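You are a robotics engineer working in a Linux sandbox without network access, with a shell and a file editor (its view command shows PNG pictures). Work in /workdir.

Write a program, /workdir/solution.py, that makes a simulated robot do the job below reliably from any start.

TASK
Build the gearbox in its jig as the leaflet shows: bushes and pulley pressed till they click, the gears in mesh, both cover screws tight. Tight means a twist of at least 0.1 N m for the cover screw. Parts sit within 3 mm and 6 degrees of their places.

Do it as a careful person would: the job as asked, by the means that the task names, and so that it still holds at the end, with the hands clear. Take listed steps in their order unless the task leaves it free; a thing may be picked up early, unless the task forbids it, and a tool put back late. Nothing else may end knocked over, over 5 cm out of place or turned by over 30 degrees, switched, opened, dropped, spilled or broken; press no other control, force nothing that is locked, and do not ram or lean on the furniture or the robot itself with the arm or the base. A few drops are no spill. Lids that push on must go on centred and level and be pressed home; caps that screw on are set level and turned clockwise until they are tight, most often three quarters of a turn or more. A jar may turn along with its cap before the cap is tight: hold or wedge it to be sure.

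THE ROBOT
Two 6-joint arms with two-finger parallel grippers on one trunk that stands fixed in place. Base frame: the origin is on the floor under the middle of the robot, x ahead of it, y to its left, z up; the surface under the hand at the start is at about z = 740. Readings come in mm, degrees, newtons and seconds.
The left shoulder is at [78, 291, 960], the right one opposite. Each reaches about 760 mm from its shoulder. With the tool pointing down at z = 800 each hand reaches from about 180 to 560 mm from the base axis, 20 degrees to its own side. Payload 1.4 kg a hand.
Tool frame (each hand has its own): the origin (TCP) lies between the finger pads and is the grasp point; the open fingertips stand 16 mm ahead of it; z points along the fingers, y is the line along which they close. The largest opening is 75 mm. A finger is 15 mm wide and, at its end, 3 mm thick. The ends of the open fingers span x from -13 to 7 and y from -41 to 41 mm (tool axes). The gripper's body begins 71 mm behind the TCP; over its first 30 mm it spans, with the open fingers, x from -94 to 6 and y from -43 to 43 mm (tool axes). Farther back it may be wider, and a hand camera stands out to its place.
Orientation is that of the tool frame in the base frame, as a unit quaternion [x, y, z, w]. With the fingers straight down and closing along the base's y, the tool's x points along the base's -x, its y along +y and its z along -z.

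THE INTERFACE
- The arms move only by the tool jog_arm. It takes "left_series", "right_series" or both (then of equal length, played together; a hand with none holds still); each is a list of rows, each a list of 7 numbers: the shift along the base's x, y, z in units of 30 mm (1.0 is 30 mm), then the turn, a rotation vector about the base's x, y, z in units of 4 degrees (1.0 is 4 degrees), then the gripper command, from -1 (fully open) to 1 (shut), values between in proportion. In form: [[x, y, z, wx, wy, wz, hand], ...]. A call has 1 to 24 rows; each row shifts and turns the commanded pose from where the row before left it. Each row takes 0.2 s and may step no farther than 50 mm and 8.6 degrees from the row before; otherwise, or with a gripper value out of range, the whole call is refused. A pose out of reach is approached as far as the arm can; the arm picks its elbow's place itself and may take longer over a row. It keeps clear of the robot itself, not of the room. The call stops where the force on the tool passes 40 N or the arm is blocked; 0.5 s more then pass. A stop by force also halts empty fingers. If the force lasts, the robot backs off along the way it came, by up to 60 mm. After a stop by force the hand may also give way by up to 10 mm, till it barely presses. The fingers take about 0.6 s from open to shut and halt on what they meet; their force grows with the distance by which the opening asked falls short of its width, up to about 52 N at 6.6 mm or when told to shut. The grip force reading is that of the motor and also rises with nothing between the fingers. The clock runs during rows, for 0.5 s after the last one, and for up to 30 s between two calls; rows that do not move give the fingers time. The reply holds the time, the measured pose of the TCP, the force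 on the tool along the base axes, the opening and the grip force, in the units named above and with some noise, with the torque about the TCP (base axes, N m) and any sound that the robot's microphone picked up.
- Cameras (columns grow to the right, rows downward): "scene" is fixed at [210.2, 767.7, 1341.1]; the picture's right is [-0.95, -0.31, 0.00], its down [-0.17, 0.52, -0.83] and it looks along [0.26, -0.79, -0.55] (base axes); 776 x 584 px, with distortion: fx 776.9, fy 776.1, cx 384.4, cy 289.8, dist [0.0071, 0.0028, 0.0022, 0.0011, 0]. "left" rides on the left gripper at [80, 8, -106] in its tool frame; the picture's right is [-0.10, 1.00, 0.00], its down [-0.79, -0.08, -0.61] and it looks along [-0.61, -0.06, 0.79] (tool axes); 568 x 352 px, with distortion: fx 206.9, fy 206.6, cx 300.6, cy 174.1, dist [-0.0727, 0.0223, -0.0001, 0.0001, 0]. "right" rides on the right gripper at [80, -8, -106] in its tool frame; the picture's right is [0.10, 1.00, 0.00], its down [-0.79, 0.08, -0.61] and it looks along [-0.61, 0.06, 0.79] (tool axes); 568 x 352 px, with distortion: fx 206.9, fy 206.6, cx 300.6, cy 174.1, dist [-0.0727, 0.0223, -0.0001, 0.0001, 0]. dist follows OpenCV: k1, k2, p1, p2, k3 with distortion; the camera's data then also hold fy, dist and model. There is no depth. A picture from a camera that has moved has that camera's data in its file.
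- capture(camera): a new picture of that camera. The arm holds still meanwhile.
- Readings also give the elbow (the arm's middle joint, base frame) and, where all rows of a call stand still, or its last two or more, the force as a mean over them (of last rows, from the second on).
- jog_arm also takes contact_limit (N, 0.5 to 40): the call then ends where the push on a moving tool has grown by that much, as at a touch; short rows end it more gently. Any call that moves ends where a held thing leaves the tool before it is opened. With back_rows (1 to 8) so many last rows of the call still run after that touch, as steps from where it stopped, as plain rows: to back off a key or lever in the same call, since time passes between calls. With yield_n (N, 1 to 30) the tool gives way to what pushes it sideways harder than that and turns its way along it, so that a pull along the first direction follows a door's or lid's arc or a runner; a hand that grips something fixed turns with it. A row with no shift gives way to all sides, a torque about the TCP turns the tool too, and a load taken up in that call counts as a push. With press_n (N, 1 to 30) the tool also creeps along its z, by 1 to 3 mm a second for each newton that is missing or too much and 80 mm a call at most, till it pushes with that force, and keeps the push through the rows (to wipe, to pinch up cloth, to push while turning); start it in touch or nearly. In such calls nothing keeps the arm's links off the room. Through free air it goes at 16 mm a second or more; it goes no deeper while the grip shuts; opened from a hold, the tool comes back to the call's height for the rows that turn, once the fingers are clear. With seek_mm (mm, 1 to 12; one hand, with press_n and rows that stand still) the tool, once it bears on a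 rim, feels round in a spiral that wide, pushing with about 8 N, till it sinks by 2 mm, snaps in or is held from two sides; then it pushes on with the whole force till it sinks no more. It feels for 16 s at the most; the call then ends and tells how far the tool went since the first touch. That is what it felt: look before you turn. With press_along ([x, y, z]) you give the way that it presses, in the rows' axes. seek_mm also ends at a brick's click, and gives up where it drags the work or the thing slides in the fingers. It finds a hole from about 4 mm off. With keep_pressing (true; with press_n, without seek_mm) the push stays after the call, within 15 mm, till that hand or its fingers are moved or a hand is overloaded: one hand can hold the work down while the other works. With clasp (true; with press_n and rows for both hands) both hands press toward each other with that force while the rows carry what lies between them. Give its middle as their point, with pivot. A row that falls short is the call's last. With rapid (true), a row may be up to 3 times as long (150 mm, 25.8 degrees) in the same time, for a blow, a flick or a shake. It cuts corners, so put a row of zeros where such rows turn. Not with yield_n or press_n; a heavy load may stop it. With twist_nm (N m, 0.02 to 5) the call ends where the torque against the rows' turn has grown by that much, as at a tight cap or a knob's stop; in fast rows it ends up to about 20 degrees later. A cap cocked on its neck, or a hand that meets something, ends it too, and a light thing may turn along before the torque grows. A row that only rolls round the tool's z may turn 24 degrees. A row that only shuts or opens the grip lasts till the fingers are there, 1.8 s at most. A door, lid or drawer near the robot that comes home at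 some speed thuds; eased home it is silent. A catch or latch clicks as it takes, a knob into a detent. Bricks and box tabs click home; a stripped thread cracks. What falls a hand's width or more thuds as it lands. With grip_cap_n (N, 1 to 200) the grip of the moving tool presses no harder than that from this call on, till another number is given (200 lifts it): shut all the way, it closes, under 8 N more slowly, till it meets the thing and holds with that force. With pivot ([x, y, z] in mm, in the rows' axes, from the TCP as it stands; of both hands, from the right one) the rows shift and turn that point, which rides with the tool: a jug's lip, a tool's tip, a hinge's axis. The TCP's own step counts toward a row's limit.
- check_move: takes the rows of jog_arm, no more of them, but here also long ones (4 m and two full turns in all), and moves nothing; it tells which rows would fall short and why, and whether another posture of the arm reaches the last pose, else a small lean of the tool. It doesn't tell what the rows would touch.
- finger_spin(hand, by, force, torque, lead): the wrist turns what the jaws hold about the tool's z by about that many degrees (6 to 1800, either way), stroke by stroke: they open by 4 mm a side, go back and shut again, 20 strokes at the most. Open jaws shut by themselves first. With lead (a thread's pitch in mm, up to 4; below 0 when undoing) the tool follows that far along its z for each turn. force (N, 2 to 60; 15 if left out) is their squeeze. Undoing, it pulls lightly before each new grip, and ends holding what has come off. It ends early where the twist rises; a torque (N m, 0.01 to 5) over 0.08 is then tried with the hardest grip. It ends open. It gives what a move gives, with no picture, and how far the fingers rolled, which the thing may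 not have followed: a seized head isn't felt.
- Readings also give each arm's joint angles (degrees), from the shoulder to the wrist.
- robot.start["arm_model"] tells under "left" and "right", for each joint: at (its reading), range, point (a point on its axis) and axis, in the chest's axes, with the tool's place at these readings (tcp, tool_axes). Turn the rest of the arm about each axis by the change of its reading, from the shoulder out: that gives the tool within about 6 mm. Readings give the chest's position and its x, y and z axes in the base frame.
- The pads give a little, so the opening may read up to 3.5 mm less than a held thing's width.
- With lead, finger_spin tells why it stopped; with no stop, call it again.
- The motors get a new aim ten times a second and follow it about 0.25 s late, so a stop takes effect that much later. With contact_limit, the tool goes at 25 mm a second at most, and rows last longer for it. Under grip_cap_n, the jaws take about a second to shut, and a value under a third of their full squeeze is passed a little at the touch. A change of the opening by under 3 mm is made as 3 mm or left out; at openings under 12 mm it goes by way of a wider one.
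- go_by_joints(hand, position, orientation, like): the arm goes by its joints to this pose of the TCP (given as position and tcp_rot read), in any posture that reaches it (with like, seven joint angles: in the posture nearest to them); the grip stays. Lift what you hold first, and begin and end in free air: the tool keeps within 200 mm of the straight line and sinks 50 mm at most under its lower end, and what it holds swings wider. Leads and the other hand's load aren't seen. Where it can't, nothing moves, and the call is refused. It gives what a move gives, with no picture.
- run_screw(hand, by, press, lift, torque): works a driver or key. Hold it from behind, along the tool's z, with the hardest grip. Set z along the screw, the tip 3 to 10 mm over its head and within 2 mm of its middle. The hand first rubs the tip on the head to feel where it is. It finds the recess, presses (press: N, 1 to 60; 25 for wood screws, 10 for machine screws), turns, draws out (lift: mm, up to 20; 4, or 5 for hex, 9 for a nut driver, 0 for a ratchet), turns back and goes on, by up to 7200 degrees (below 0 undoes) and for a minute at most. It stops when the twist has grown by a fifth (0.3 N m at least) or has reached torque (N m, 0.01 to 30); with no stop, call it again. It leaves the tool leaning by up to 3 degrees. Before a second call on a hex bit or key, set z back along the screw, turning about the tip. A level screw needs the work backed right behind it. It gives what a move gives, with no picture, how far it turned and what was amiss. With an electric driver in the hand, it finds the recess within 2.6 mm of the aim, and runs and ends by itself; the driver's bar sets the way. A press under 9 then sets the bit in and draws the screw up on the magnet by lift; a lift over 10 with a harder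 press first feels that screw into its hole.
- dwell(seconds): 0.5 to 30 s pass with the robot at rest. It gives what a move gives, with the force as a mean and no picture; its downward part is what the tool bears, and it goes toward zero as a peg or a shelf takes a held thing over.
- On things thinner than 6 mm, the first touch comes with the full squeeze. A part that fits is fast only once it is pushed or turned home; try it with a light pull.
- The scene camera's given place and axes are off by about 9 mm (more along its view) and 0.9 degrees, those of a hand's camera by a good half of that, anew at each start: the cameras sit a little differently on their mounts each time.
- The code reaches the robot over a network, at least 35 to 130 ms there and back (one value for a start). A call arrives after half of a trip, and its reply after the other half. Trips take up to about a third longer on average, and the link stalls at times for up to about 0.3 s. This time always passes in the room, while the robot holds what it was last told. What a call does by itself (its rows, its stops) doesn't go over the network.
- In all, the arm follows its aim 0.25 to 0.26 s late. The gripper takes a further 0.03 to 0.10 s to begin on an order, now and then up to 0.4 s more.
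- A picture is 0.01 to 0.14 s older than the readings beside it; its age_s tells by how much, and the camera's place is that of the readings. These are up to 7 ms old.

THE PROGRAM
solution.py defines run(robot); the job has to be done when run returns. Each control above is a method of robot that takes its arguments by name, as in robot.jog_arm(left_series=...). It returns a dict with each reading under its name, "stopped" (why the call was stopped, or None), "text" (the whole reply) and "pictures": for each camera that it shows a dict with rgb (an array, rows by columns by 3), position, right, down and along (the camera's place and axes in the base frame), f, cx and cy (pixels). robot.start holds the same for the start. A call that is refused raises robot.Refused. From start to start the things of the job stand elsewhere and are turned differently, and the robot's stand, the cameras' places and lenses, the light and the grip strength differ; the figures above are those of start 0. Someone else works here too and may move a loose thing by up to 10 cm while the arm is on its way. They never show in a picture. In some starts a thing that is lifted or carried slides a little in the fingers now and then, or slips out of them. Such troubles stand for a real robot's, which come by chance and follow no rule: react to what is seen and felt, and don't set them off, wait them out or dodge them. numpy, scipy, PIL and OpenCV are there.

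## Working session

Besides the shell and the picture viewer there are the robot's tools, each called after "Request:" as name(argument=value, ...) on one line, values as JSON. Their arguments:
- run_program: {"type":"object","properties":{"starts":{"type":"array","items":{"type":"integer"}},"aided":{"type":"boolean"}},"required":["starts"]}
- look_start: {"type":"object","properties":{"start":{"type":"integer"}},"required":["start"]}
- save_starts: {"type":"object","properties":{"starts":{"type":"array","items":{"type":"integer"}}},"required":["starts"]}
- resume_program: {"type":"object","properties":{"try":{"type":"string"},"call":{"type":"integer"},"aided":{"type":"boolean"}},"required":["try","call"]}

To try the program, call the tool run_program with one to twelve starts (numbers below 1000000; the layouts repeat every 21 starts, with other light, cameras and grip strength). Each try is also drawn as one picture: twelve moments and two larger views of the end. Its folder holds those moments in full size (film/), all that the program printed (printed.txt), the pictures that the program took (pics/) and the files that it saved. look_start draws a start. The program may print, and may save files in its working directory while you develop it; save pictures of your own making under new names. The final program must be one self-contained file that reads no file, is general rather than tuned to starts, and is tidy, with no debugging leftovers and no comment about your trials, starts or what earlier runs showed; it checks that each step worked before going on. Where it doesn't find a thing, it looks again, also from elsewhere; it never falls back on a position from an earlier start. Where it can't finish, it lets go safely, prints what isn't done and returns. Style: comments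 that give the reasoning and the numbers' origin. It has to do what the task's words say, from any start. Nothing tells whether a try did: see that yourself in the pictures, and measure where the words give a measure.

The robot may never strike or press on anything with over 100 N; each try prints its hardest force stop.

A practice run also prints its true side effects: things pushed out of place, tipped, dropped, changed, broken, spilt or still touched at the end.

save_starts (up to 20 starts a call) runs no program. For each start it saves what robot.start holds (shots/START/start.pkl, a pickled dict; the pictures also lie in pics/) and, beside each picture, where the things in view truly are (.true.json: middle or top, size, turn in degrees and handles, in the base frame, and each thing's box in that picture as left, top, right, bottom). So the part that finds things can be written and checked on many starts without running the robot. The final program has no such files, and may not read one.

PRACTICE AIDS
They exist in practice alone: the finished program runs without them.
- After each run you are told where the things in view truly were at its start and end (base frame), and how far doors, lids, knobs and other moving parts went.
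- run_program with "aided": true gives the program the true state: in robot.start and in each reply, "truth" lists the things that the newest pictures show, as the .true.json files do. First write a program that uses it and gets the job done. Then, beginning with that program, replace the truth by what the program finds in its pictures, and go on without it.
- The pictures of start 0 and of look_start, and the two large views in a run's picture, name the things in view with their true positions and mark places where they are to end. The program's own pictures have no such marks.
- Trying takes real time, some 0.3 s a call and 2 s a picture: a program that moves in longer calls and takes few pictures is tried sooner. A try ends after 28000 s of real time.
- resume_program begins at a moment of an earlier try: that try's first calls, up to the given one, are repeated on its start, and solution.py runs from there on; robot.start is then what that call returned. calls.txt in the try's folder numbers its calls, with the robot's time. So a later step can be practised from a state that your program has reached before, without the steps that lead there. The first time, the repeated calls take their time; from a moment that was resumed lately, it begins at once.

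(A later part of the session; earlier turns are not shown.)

Request:
run_program(starts=[0,5,8], aided=true)

```text
start 0: the program ran to its end; ended at 204 s after 126 calls; force stops 0; side effects: none; picture: runs/029_start0/film.png
truly, at the start (base frame, mm): gearbox case middle [391.0, 157.0, 753.0], turned -94.0 degrees; stepped shaft middle [380.0, -160.0, 774.0], turned -90.0 degrees; short shaft middle [415.0, -160.0, 767.0], turned -90.0 degrees; black shaft middle [450.0, -160.0, 777.0], turned -90.0 degrees; brass pinion middle [394.0, -211.0, 753.0], turned 7.0 degrees; cream double gear middle [415.0, 25.0, 753.0], turned 174.0 degrees; gear spacer middle [403.0, -34.0, 744.0], turned 98.0 degrees; blue gear middle [612.0, -216.0, 748.0], turned -130.0 degrees; gearbox cover middle [556.0, 287.0, 751.0], turned 40.0 degrees; flanged bush middle [338.0, -68.0, 747.0], turned -143.0 degrees; flanged bush middle [347.0, 279.0, 747.0], turned 52.0 degrees; flanged bush middle [534.0, -105.0, 747.0], turned -109.0 degrees; cover screw middle [457.0, 132.0, 744.0], turned 156.0 degrees; cover screw middle [626.0, 36.0, 744.0], turned -154.0 degrees; red pulley middle [584.0, 177.0, 747.0], turned 82.0 degrees; long socket screw middle [384.0, -272.0, 806.0], turned -90.0 degrees
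truly, at the end (base frame, mm): gearbox case middle [391.0, 157.0, 753.0], turned -94.0 degrees; stepped shaft middle [380.0, -160.0, 774.0], turned -90.0 degrees; short shaft middle [415.0, -160.0, 767.0], turned -90.0 degrees; black shaft middle [450.0, -160.0, 777.0], turned -86.0 degrees; brass pinion middle [394.0, -211.0, 753.0], turned 7.0 degrees; cream double gear middle [415.0, 25.0, 753.0], turned 174.0 degrees; gear spacer middle [403.0, -34.0, 744.0], turned 98.0 degrees; blue gear middle [612.0, -216.0, 748.0], turned -130.0 degrees; gearbox cover middle [556.0, 287.0, 751.0], turned 40.0 degrees; flanged bush middle [338.0, -68.0, 747.0], turned -143.0 degrees; flanged bush middle [347.0, 279.0, 747.0], turned 52.0 degrees; flanged bush middle [534.0, -105.0, 747.0], turned -109.0 degrees; cover screw middle [457.0, 132.0, 744.0], turned 156.0 degrees; cover screw middle [626.0, 36.0, 744.0], turned -154.0 degrees; red pulley middle [584.0, 177.0, 747.0], turned 82.0 degrees; blue hex key middle [476.0, -272.0, 797.0], turned -90.0 degrees

start 5: the program ran to its end; ended at 220 s after 133 calls; force stops 0; side effects: none; picture: runs/029_start5/film.png
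truly, at the start (base frame, mm): gearbox case middle [299.0, 173.0, 753.0], turned -99.0 degrees; stepped shaft middle [330.0, -210.0, 774.0], turned -90.0 degrees; short shaft middle [365.0, -210.0, 767.0], turned -90.0 degrees; black shaft middle [400.0, -210.0, 777.0], turned -90.0 degrees; brass pinion middle [411.0, -154.0, 753.0], turned -152.0 degrees; cream double gear middle [325.0, -18.0, 753.0], turned -36.0 degrees; gear spacer middle [300.0, 55.0, 744.0], turned -13.0 degrees; blue gear middle [570.0, 63.0, 748.0], turned -134.0 degrees; gearbox cover middle [499.0, 211.0, 751.0], turned -11.0 degrees; flanged bush middle [357.0, -121.0, 747.0], turned 122.0 degrees; flanged bush middle [366.0, 234.0, 747.0], turned -150.0 degrees; flanged bush middle [539.0, -267.0, 747.0], turned 53.0 degrees; cover screw middle [490.0, -157.0, 744.0], turned 147.0 degrees; cover screw middle [290.0, -124.0, 744.0], turned -165.0 degrees; red pulley middle [568.0, -49.0, 747.0], turned -54.0 degrees; blue hex key middle [426.0, -322.0, 797.0], turned -90.0 degrees
truly, at the end (base frame, mm): gearbox case middle [299.0, 173.0, 753.0], turned -99.0 degrees; stepped shaft middle [330.0, -210.0, 774.0], turned -90.0 degrees; short shaft middle [365.0, -210.0, 767.0], turned -90.0 degrees; black shaft middle [400.0, -210.0, 777.0], turned -93.0 degrees; brass pinion middle [411.0, -154.0, 753.0], turned -152.0 degrees; cream double gear middle [325.0, -18.0, 753.0], turned -36.0 degrees; gear spacer middle [300.0, 55.0, 744.0], turned -13.0 degrees; blue gear middle [570.0, 63.0, 748.0], turned -134.0 degrees; gearbox cover middle [499.0, 211.0, 751.0], turned -11.0 degrees; flanged bush middle [357.0, -121.0, 747.0], turned 122.0 degrees; flanged bush middle [366.0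, 234.0, 747.0], turned -150.0 degrees; flanged bush middle [539.0, -267.0, 747.0], turned 53.0 degrees; cover screw middle [490.0, -157.0, 744.0], turned 147.0 degrees; cover screw middle [290.0, -124.0, 744.0], turned -165.0 degrees; red pulley middle [568.0, -49.0, 747.0], turned -54.0 degrees; blue hex key middle [426.0, -322.0, 797.0], turned -90.0 degrees

start 8: the program ran to its end; ended at 229 s after 136 calls; force stops 0; side effects: none; picture: runs/029_start8/film.png
truly, at the start (base frame, mm): gearbox case middle [339.0, 89.0, 753.0], turned -78.0 degrees; stepped shaft middle [330.0, -260.0, 774.0], turned -90.0 degrees; short shaft middle [365.0, -260.0, 767.0], turned -90.0 degrees; black shaft middle [400.0, -260.0, 777.0], turned -90.0 degrees; brass pinion middle [478.0, -212.0, 753.0], turned 94.0 degrees; cream double gear middle [339.0, -84.0, 753.0], turned 8.0 degrees; gear spacer middle [389.0, -129.0, 744.0], turned 1.0 degrees; blue gear middle [564.0, -4.0, 748.0], turned -79.0 degrees; gearbox cover middle [434.0, 143.0, 751.0], turned -92.0 degrees; flanged bush middle [413.0, -196.0, 747.0], turned 174.0 degrees; flanged bush middle [357.0, -185.0, 747.0], turned 146.0 degrees; flanged bush middle [565.0, 89.0, 747.0], turned 23.0 degrees; cover screw middle [348.0, -315.0, 744.0], turned 127.0 degrees; cover screw middle [314.0, -220.0, 744.0], turned 143.0 degrees; red pulley middle [503.0, 97.0, 747.0], turned 104.0 degrees; long socket screw middle [334.0, -372.0, 806.0], turned -90.0 degrees
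truly, at the end (base frame, mm): gearbox case middle [339.0, 89.0, 753.0], turned -78.0 degrees; stepped shaft middle [330.0, -260.0, 774.0], turned -90.0 degrees; short shaft middle [365.0, -260.0, 767.0], turned -90.0 degrees; black shaft middle [400.0, -260.0, 777.0], turned -94.0 degrees; brass pinion middle [478.0, -212.0, 753.0], turned 94.0 degrees; cream double gear middle [339.0, -84.0, 753.0], turned 8.0 degrees; gear spacer middle [389.0, -129.0, 744.0], turned 1.0 degrees; blue gear middle [564.0, -4.0, 748.0], turned -79.0 degrees; gearbox cover middle [434.0, 143.0, 751.0], turned -92.0 degrees; flanged bush middle [413.0, -196.0, 747.0], turned 174.0 degrees; flanged bush middle [357.0, -185.0, 747.0], turned 146.0 degrees; flanged bush middle [565.0, 89.0, 747.0], turned 23.0 degrees; cover screw middle [348.0, -315.0, 744.0], turned 127.0 degrees; cover screw middle [314.0, -220.0, 744.0], turned 143.0 degrees; red pulley middle [503.0, 97.0, 747.0], turned 104.0 degrees; blue hex key middle [426.0, -372.0, 797.0], turned -90.0 degrees
```

```bash
cd /workdir; for s in 0 5 8; do echo "-- $s"; grep -v '^look' runs/029_start$s/log.txt | cut -c1-120 | sed 's/; the comm.*//' | tr '\n' ';' | sed 's/;height/\nheight/g; s/  */ /g'; echo; done
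```

```text
-- 0
jig [526.5 12.5 740. ] 574 608 #0 t0 cpu1;r y20 p25 at[ 433. -189. 794.] room15.7 least0.2
height 34 cap 10 open 6.8 grip 40.4 [-0.7 0. -1.2 -0. -0.1 -0.1]; F 4 read 3.1 z -0.27 -0.05; F 6 read 6.0 z -0.67 0.23; F 8 read 6.6 z -0.91 -0.27; F 10 read 10.9 z -1.33 0.08; F 12 read 10.8 z -1.1 0.06; F 14 read 11.9 z -1.89 0.75; F 17 read 15.7 z -1.92 0.01; F 20 read 17.8 z -2.65 -0.08; F 24 read 22.3 z -4.5 0.9
height 34 cap 20 open 7.4 grip 18.5 [-1.2 -0.7 -0.6 0.3 0. -0. ]; F 8 read 7.8 z -1.03 -0.06; F 12 read 11.9 z -1.12 0.08; F 16 read 15.0 z -1.86 -0.22; F 20 read 17.6 z -3.15 -0.39; F 24 read 19.9 z -8.39 -2.59
height 34 cap 200 open 6.8 grip 51.6 [-0.1 0.1 0. -0.2 0.1 0.1]; F 16 read 16.6 z -1.99 0.02; F 20 read 19.6 z -2.51 0.61; F 24 read 23.1 z -3.0 -0.34; F 28 read 26.6 z -8.23 1.7;r y20 p25 at[ 433. -189. 823.] room24.5 least0.2
height 62.5 cap 10 open 6.5 grip 34.9 [-0. 0.5 0.1 0.2 0.2 0.2]; F 4 read 3.8 z -0.73 -0.16; F 6 read 5.6 z -0.94 -0.23; F 8 read 8.7 z -1.25 -0.14; F 10 read 10.0 z -1.05 -0.59; F 12 read 11.9 z -1.39 0.14; F 14 read 13.6 z -1.89 0.09; F 17 read 17.2 z -2.18 -0.03; F 20 read 18.1 z -3.25 -0.02; F 24 read 22.4 z -5.05 -1.04
height 62.5 cap 20 open 6.5 grip 42.7 [-0.1 -0.5 -1.1 -0.1 -0.1 -0.3]; F 8 read 9.2 z -1.02 0.18; F 12 read 9.7 z -1.66 0.72; F 16 read 11.9 z -2.49 0.37; F 20 read 19.9 z -2.78 0.0; F 24 read 21.1 z -3.25 1.55; F 28 read 24.0 z -8.97 -0.2
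height 62.5 cap 200 open 6.5 grip 52.2 [-0.3 0.5 0.3 0.1 0. 0.1]; F 16 read 17.5 z -2.02 0.2; F 20 read 20.5 z -2.84 -0.24; F 24 read 23.4 z -6.2 0.72;
-- 5
jig [489. 8. 740.] 515 588 #0 t0 cpu0;r y10 p25 at[ 396. -193. 794.] room16.3 least0.3
height 34 cap 10 open 7.5 grip 7.3 [-0.1 -0.4 0.4 0.2 -0.2 -0.2]; F 4 read 1.3 z -0.34 0.44; F 6 read 6.4 z -0.62 -0.05; F 8 read 6.5 z -1.9 -0.71; F 10 read 7.1 z -3.46 -1.35; F 12 read 6.6 z -4.12 -1.07; F 14 read 6.8 z -5.38 -2.51; F 17 read 7.0 z -9.7 -3.18
height 34 cap 20 open 6.8 grip 39.9 [1.3 0.4 1. 0. 0. 0.1]; F 8 read 6.2 z -1.12 -0.63; F 12 read 11.1 z -1.6 -0.4; F 16 read 14.7 z -1.72 -0.65; F 20 read 21.3 z -2.32 -0.12; F 24 read 21.9 z -4.34 -0.04; F 28 read 24.3 z -7.39 0.36
height 34 cap 200 open 6.8 grip 53.0 [ 0.8 0.2 0.4 -0.1 0. 0.1]; F 16 read 14.3 z -1.75 -0.48; F 20 read 19.6 z -1.79 -0.42; F 24 read 24.4 z -5.53 0.12; F 28 read 23.5 z -5.57 0.06; F 32 read 26.3 z -7.48 1.41;r y10 p25 at[ 396. -193. 823.] room25.5 least0.2
height 62.5 cap 10 open 6.6 grip 38.6 [ 0.5 -0.2 -0.5 0.1 -0.1 -0. ]; F 4 read 3.5 z -0.25 -0.27; F 6 read 5.0 z -0.71 -0.2; F 8 read 6.6 z -0.4 -0.07; F 10 read 10.2 z -0.88 -0.26; F 12 read 11.5 z -0.84 0.04; F 14 read 12.9 z -1.18 0.66; F 17 read 17.3 z -1.53 -0.24; F 20 read 17.0 z -2.21 0.15; F 24 read 21.6 z -4.18 0.27
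height 62.5 cap 20 open 6.6 grip 38.9 [-0. 0.6 -0.1 0.1 0.1 0.3]; F 8 read 9.4 z -0.69 0.18; F 12 read 11.8 z -0.8 -0.2; F 16 read 16.1 z -1.32 0.13; F 20 read 18.5 z -1.95 -0.24; F 24 read 21.0 z -4.42 0.41; F 28 read 21.8 z -6.79 -1.01
height 62.5 cap 200 open 6.6 grip 52.5 [-0.7 0.3 -1. -0. 0.1 0.1]; F 16 read 15.5 z -1.23 0.07; F 20 read 18.8 z -1.83 0.37; F 24 read 22.0 z -3.17 0.52; F 28 read 24.0 z -5.21 0.63; F 32 read 26.5 z -7.41 1.04;
-- 8
jig [492. -50.5 740. ] 464 585 #0 t0 cpu1;r y10 p25 at[ 399. -251. 794.] room16.3 least0.3
height 34 cap 10 open 6.8 grip 39.5 [ 0.5 -0.6 0.1 -0.3 0.1 0.1]; F 4 read 5.1 z -0.24 -0.41; F 6 read 5.8 z -0.91 -0.09; F 8 read 7.7 z -0.5 -0.2; F 10 read 10.3 z -0.64 -0.23; F 12 read 12.3 z -0.89 -0.39; F 14 read 14.9 z -1.28 0.18; F 17 read 17.9 z -1.26 -0.18; F 20 read 19.5 z -1.56 -0.26; F 24 read 23.4 z -3.53 -0.31
height 34 cap 20 open 6.8 grip 39.3 [-0.4 -0.2 -0.3 -0. 0.1 -0.1]; F 8 read 10.3 z -0.61 0.31; F 12 read 13.2 z -0.85 -0.26; F 16 read 15.2 z -1.37 -0.3; F 20 read 21.3 z -1.5 -0.05; F 24 read 22.6 z -3.1 -0.08; F 28 read 22.8 z -6.22 0.36
height 34 cap 200 open 6.8 grip 59.2 [-1.2 -0.2 0.1 -0. -0. -0.1]; F 16 read 14.1 z -0.84 0.43; F 20 read 20.9 z -1.07 -0.05; F 24 read 24.7 z -2.9 0.24; F 28 read 26.8 z -5.88 -0.13; F 32 read 28.7 z -6.39 1.05;r y10 p25 at[ 399. -251. 823.] room25.5 least0.2
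height 62.5 cap 10 open 6.5 grip 43.1 [-0.9 -1.2 -1.7 -0.4 0.2 0.3]; F 4 read 3.7 z -0.22 -0.02; F 6 read 3.3 z -0.72 0.72; F 8 read 8.6 z -0.67 0.48; F 10 read 10.6 z -0.68 0.07; F 12 read 10.2 z -1.12 0.88; F 14 read 11.8 z -1.09 0.95; F 17 read 14.8 z -1.28 0.92; F 20 read 16.1 z -1.58 1.3; F 24 read 20.7 z -2.86 0.41
height 62.5 cap 20 open 6.5 grip 44.7 [-1.6 -0.9 -1.1 -0.2 0. -0.1]; F 8 read 7.2 z -0.72 0.12; F 12 read 9.8 z -0.76 0.18; F 16 read 14.9 z -1.13 -0.26; F 20 read 18.5 z -1.47 0.38; F 24 read 21.8 z -2.96 0.96; F 28 read 24.0 z -5.75 0.9; F 32 read 26.5 z -7.02 1.44
height 62.5 cap 200 open 6.5 grip 58.9 [-0.8 0.2 -0.5 0.1 0. 0.4]; F 16 read 16.6 z -1.12 0.05; F 20 read 20.4 z -1.46 0.06; F 24 read 22.6 z -3.08 0.5; F 28 read 23.7 z -6.35 -0.15;
```

```bash
cd /workdir; wc -l src/*.py dev_run.py; cat solution.py
```

```text
    94 src/a_base.py
    58 src/b_kin.py
   131 src/c_shapes.py
    45 src/d_colours.py
   291 src/e_vision.py
   130 src/f_world.py
   232 src/g_arm.py
   194 src/h_cell.py
   144 src/i_survey.py
   190 src/j_plan.py
   177 src/k_hands.py
   203 src/l_job.py
    80 dev_run.py
  1969 total
import sys; sys.path.insert(0,'/workdir')
from ex14 import run
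```

```bash
cd /workdir; cat src/a_base.py src/b_kin.py src/c_shapes.py
```

```text
import functools
import itertools

import cv2
import numpy as np
from scipy.spatial import ConvexHull
from scipy.spatial.transform import Rotation

# Lengths are mm, angles degrees, forces N. A pose is a 4 x 4 matrix.
TABLE = 740.0                       # height of the bench top, from the robot's description
UP = np.array([0.0, 0.0, 1.0])
SIDES = ("left", "right")
OTHER = {"left": "right", "right": "left"}


class Failed(Exception):
    """A step did not work; the message says what was seen or felt."""


class Lost(Failed):
    """A part is not where it was thought to be."""


# ---------------------------------------------------------------- poses

def pose(at=(0, 0, 0), rot=None):
    T = np.eye(4)
    T[:3, 3] = at
    if rot is not None:
        T[:3, :3] = rot
    return T


def turn(vector):
    """Rotation matrix of a rotation vector in degrees."""
    return cv2.Rodrigues(np.radians(np.asarray(vector, float)))[0]


def turn_of(R):
    """Rotation vector in degrees of a rotation matrix."""
    return Rotation.from_matrix(R[:3, :3]).as_rotvec(degrees=True)


def upright(x, y, z, yaw=0.0):
    return pose((x, y, z), turn((0, 0, yaw)))


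def inverse(T):
    return pose(-T[:3, :3].T @ T[:3, 3], T[:3, :3].T)


def apply(T, points):
    return np.asarray(points, float) @ T[:3, :3].T + T[:3, 3]


def shifted(T, by):
    return pose(T[:3, 3] + by, T[:3, :3])


def nudged(T, step):
    """T after a shift step[:3] and a turn step[3:] about its own origin, both in base axes."""
    return pose(T[:3, 3] + step[:3], turn(step[3:]) @ T[:3, :3])


def step_between(A, B):
    """The step with which nudged() takes A to B."""
    return np.r_[B[:3, 3] - A[:3, 3], turn_of(B[:3, :3] @ A[:3, :3].T)]


def norm(v):
    return np.sqrt(np.sum(np.square(v), axis=-1))


def unit(v):
    return v / np.maximum(norm(v), 1e-9)[..., None]


def heading(v):
    return np.degrees(np.arctan2(v[1], v[0]))


def wrap(angle, period=360.0):
    return (angle + period / 2) % period - period / 2


def lean(T):
    """Angle between a pose's z axis and the vertical."""
    return np.degrees(np.arccos(np.clip(T[2, 2], -1, 1)))


def tool_axes(yaw, pitch):
    """Fingers down and closing level. They point `pitch` degrees outward, away from the
    hand camera, in the compass direction `yaw`."""
    return turn((0, 0, yaw)) @ turn((0, 180 - pitch, 0))
from a_base import *
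# ---------------------------------------------------------------- kinematics

# Link lengths and limits as robot.start["arm_model"] gives them. Joint angles are counted so that
# both arms share one formula: swing, shoulder, elbow, wrist pitch, wrist side tilt, roll.
BASES = {"left": np.array([60.1, 300.0, 960.0]), "right": np.array([60.1, -300.0, 960.0])}
SHOULDER_OUT, UPPER_ARM, WRIST_LINK = 20.0, 264.0, 74.0
FOREARM, FOREARM_BEND = np.hypot(245.0, 60.0), np.arctan2(60.0, 245.0)
WRIST_IN_TOOL = np.array([-44.0, 0.0, -166.3])
LOWEST = np.array([-148.0, -88.0, 2.0, -88.0, -88.0, -118.0])
HIGHEST = np.array([148.0, 118.0, 175.0, 88.0, 88.0, 118.0])


def forward(side, joints):
    """The tool's pose, and a point on and the direction of each joint's axis."""
    swing, shoulder, elbow, pitch, tilt, roll = joints
    plane = turn((0, 0, swing))
    out, across = plane[:, 0], plane[:, 1]
    points = [BASES[side], BASES[side] + SHOULDER_OUT * out]
    for length, from_up in ((UPPER_ARM, np.radians(shoulder)),
                            (FOREARM, np.radians(shoulder + elbow) - FOREARM_BEND),
                            (WRIST_LINK, np.radians(shoulder + elbow + pitch))):
        points.append(points[-1] + length * (np.sin(from_up) * out + np.cos(from_up) * UP))
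    wrist = plane @ turn((0, shoulder + elbow + pitch - 180, 0))
    R = wrist @ turn((tilt, 0, 0)) @ turn((0, 0, roll)) @ np.diag([-1.0, 1.0, -1.0])
    axes = [UP, across, across, across, wrist[:, 0], -R[:, 2]]
    return pose(points[-1] - R @ WRIST_IN_TOOL, R), np.array(points + points[-1:]), np.array(axes)


def joints_for(side, T):
    """Joint angles for one or many tool poses, and how many degrees they have to spare.

    The last two axes meet in the arm's plane, so the solution is closed. A pose beyond the
    stretched arm gets a negative spare, as does one beyond a joint's stop."""
    R = T[..., :3, :3]
    wrist = T[..., :3, 3] + R @ WRIST_IN_TOOL - BASES[side]
    swing = np.arctan2(wrist[..., 1], wrist[..., 0])
    out, across = np.stack([np.cos(swing), np.sin(swing), 0 * swing], -1), np.stack([-np.sin(swing), np.cos(swing), 0 * swing], -1)
    z = R[..., 2]
    tilt = np.arcsin(np.clip(np.sum(z * across, -1), -1, 1))
    from_up = np.arctan2(np.sum(z * out, -1), z[..., 2]) % (2 * np.pi)
    roll = np.arctan2(-np.sum(R[..., 0] * across, -1), np.sum(R[..., 1] * across, -1))
    a = norm(wrist[..., :2]) - SHOULDER_OUT - WRIST_LINK * np.sin(from_up)
    b = wrist[..., 2] - WRIST_LINK * np.cos(from_up)
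    cosine = (a * a + b * b - UPPER_ARM ** 2 - FOREARM ** 2) / (2 * UPPER_ARM * FOREARM)
    bend = np.arccos(np.clip(cosine, -1, 1))
    shoulder = np.arctan2(a, b) - np.arctan2(FOREARM * np.sin(bend), UPPER_ARM + FOREARM * np.cos(bend))
    elbow = bend + FOREARM_BEND
    joints = np.degrees(np.stack([swing, shoulder, elbow, from_up - shoulder - elbow, tilt, roll], -1))
    spare = np.minimum(joints - LOWEST, HIGHEST - joints).min(-1)
    # Near full stretch a degree of bend is worth little reach, so count 1.5 mm of reach as a degree.
    return joints, np.minimum(spare, (UPPER_ARM + FOREARM - np.hypot(a, b)) / 1.5)


def spare_at(joints):
    """Degrees to spare at these joint angles; the elbow counts from the stretched arm."""
    span = np.sqrt(UPPER_ARM ** 2 + FOREARM ** 2 + 2 * UPPER_ARM * FOREARM * np.cos(np.radians(joints[2]) - FOREARM_BEND))
    return min(np.minimum(joints - LOWEST, HIGHEST - joints).min(), (UPPER_ARM + FOREARM - span) / 1.5)
from a_base import *
# ---------------------------------------------------------------- shapes

(GREEN, WHITE, BROWN, BLACK, BRASS, RED, BLUE, CREAM, STEEL, GLASS, UNKNOWN) = range(11)


class Block:
    """A convex solid of one material: the hull of some corners, its edges rounded by `bevel`."""

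    def __init__(self, corners, material, bevel=0.0, outlined=True):
        corners = np.asarray(corners, float)
        hull = ConvexHull(corners)
        self.material, self.bevel, self.corners = material, bevel, corners[hull.vertices]
        self.planes = np.unique(hull.equations.round(4), axis=0)
        self.middle = (corners.min(0) + corners.max(0)) / 2
        self.reach = norm(corners - self.middle).max()
        self.edges = []
        for face, near in enumerate(hull.neighbors if outlined else ()):
            for other in near[near > face]:
                n1, n2 = hull.equations[[face, other], :3]
                if n1 @ n2 < 0.999:
                    a, b = corners[np.intersect1d(hull.simplices[face], hull.simplices[other])]
                    self.edges.append((a, b, n1, n2))

    def outline(self, eye, spacing):
        """Points and tangents along the edges that part the solid from what is behind it."""
        for a, b, n1, n2 in self.edges:
            if (n1 @ (eye - a)) * (n2 @ (eye - a)) >= 0:
                continue
            length = norm(b - a)
            count = max(1, int(length / spacing((a + b) / 2)))
            margin = min(0.3, (1.0 + self.bevel) / length)
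            share = margin + (1 - 2 * margin) * (np.arange(count) + 0.5) / count
            points = a + share[:, None] * (b - a)
            along = (b - a) / length
            # The outline of a rounded edge runs round the centre line of the rounding.
            out = unit(np.cross(along, points - eye))
            out *= np.sign(out @ (n1 + n2))[:, None]
            points = points + self.bevel * (out - (n1 + n2) / (1 + n1 @ n2))
            yield points, np.tile(along, (count, 1))


class Round(Block):
    """A cylinder or cone about the z axis through `at`."""

    def __init__(self, z0, z1, r0, material, r1=None, at=(0, 0), bevel=0.0):
        self.ends = ((z0, r0), (z1, r0 if r1 is None else r1))
        self.at = np.array([*at, 0.0])
        rim = circle(np.arange(16) * np.pi / 8)
        super().__init__(np.vstack([self.at + r * 1.01 * rim + z * UP for z, r in self.ends]),
                         material, bevel, outlined=False)

    def outline(self, eye, spacing):
        (z0, r0), (z1, r1) = self.ends
        eye, b = eye - self.at, self.bevel
        slope = (r1 - r0) / (z1 - z0)
        # The side faces the eye between two tangent lines, `half` either way of its bearing.
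        bearing = np.arctan2(eye[1], eye[0])
        half = np.arccos(np.clip((r0 + slope * (eye[2] - z0)) / max(norm(eye[:2]), 1e-6), -1, 1))
        step = spacing(self.middle)
        if 0 < half < np.pi:
            count = max(2, int((z1 - z0) / step))
            z = z0 + b + (z1 - z0 - 2 * b) * (np.arange(count) + 0.5) / count
            for radial in circle(bearing + np.array([-half, half])):
                points = (r0 + slope * (z - z0))[:, None] * radial + z[:, None] * UP
                yield points + self.at, np.tile(unit(UP + slope * radial), (count, 1))
        for z, r, outward in ((z0, r0, -1), (z1, r1, 1)):
            count = max(12, int(2 * np.pi * r / step))
            angles = np.arange(count) * 2 * np.pi / count
            side_seen = np.abs(wrap(angles - bearing, 2 * np.pi)) < half
            angles = angles[side_seen != (outward * (eye[2] - z) > 0)]
            radial, along = circle(angles), circle(angles + np.pi / 2)
            points = (r - b) * radial + (z - outward * b) * UP
            out = unit(np.cross(along, points - eye))
            out *= np.sign(np.sum(out * (radial + outward * UP), axis=1))[:, None]
            yield points + b * out + self.at, along


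def circle(angles):
    return np.stack([np.cos(angles), np.sin(angles), np.zeros_like(angles)], axis=-1)


def box(xs, ys, zs, material, bevel=0.0):
    return Block(list(itertools.product(xs, ys, zs)), material, bevel)


class Thing:
    """Solids that move together. `bores` lists round holes as (x, y, z of the mouth, radius)."""

    def __init__(self, name, solids, T=None, bores=()):
        self.name, self.solids, self.T, self.bores = name, solids, T, bores
        corners = np.vstack([s.corners for s in solids])
        self.low, self.high = corners.min(0), corners.max(0)
        self.middle = (self.low + self.high) / 2
        self.reach = norm(corners - self.middle).max()

    @property
    def at(self):
        return self.T[:3, 3]


def near_ray(origin, rays, middle, reach):
    """Which unit rays pass through a ball."""
    gap = middle - origin
    along = rays @ gap
    return (gap @ gap - along ** 2 < reach ** 2) & (along > -reach)


def cast(origin, rays, things):
    """For unit rays from one point: the distance, material and number of the first thing hit."""
    depth = np.full(len(rays), 1e6)
    material = np.full(len(rays), UNKNOWN)
    owner = np.full(len(rays), -1)
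    for number, thing in enumerate(things):
        close = np.flatnonzero(near_ray(origin, rays, apply(thing.T, thing.middle), thing.reach))
        if not len(close):
            continue
        eye, local = apply(inverse(thing.T), origin), rays[close] @ thing.T[:3, :3]
        for solid in thing.solids:
            some = np.flatnonzero(near_ray(eye, local, solid.middle, solid.reach))
            if not len(some):
                continue
            rate = local[some] @ solid.planes[:, :3].T
            rate[np.abs(rate) < 1e-9] = 1e-9
            crossing = -(solid.planes[:, :3] @ eye + solid.planes[:, 3]) / rate
            enter = np.where(rate < 0, crossing, -1e9).max(1)
            leave = np.where(rate > 0, crossing, 1e9).min(1)
            hit = (enter < leave) & (enter > 0) & (enter < depth[close[some]])
            index = close[some[hit]]
            depth[index], material[index], owner[index] = enter[hit], solid.material, number
    return depth, material, owner
```

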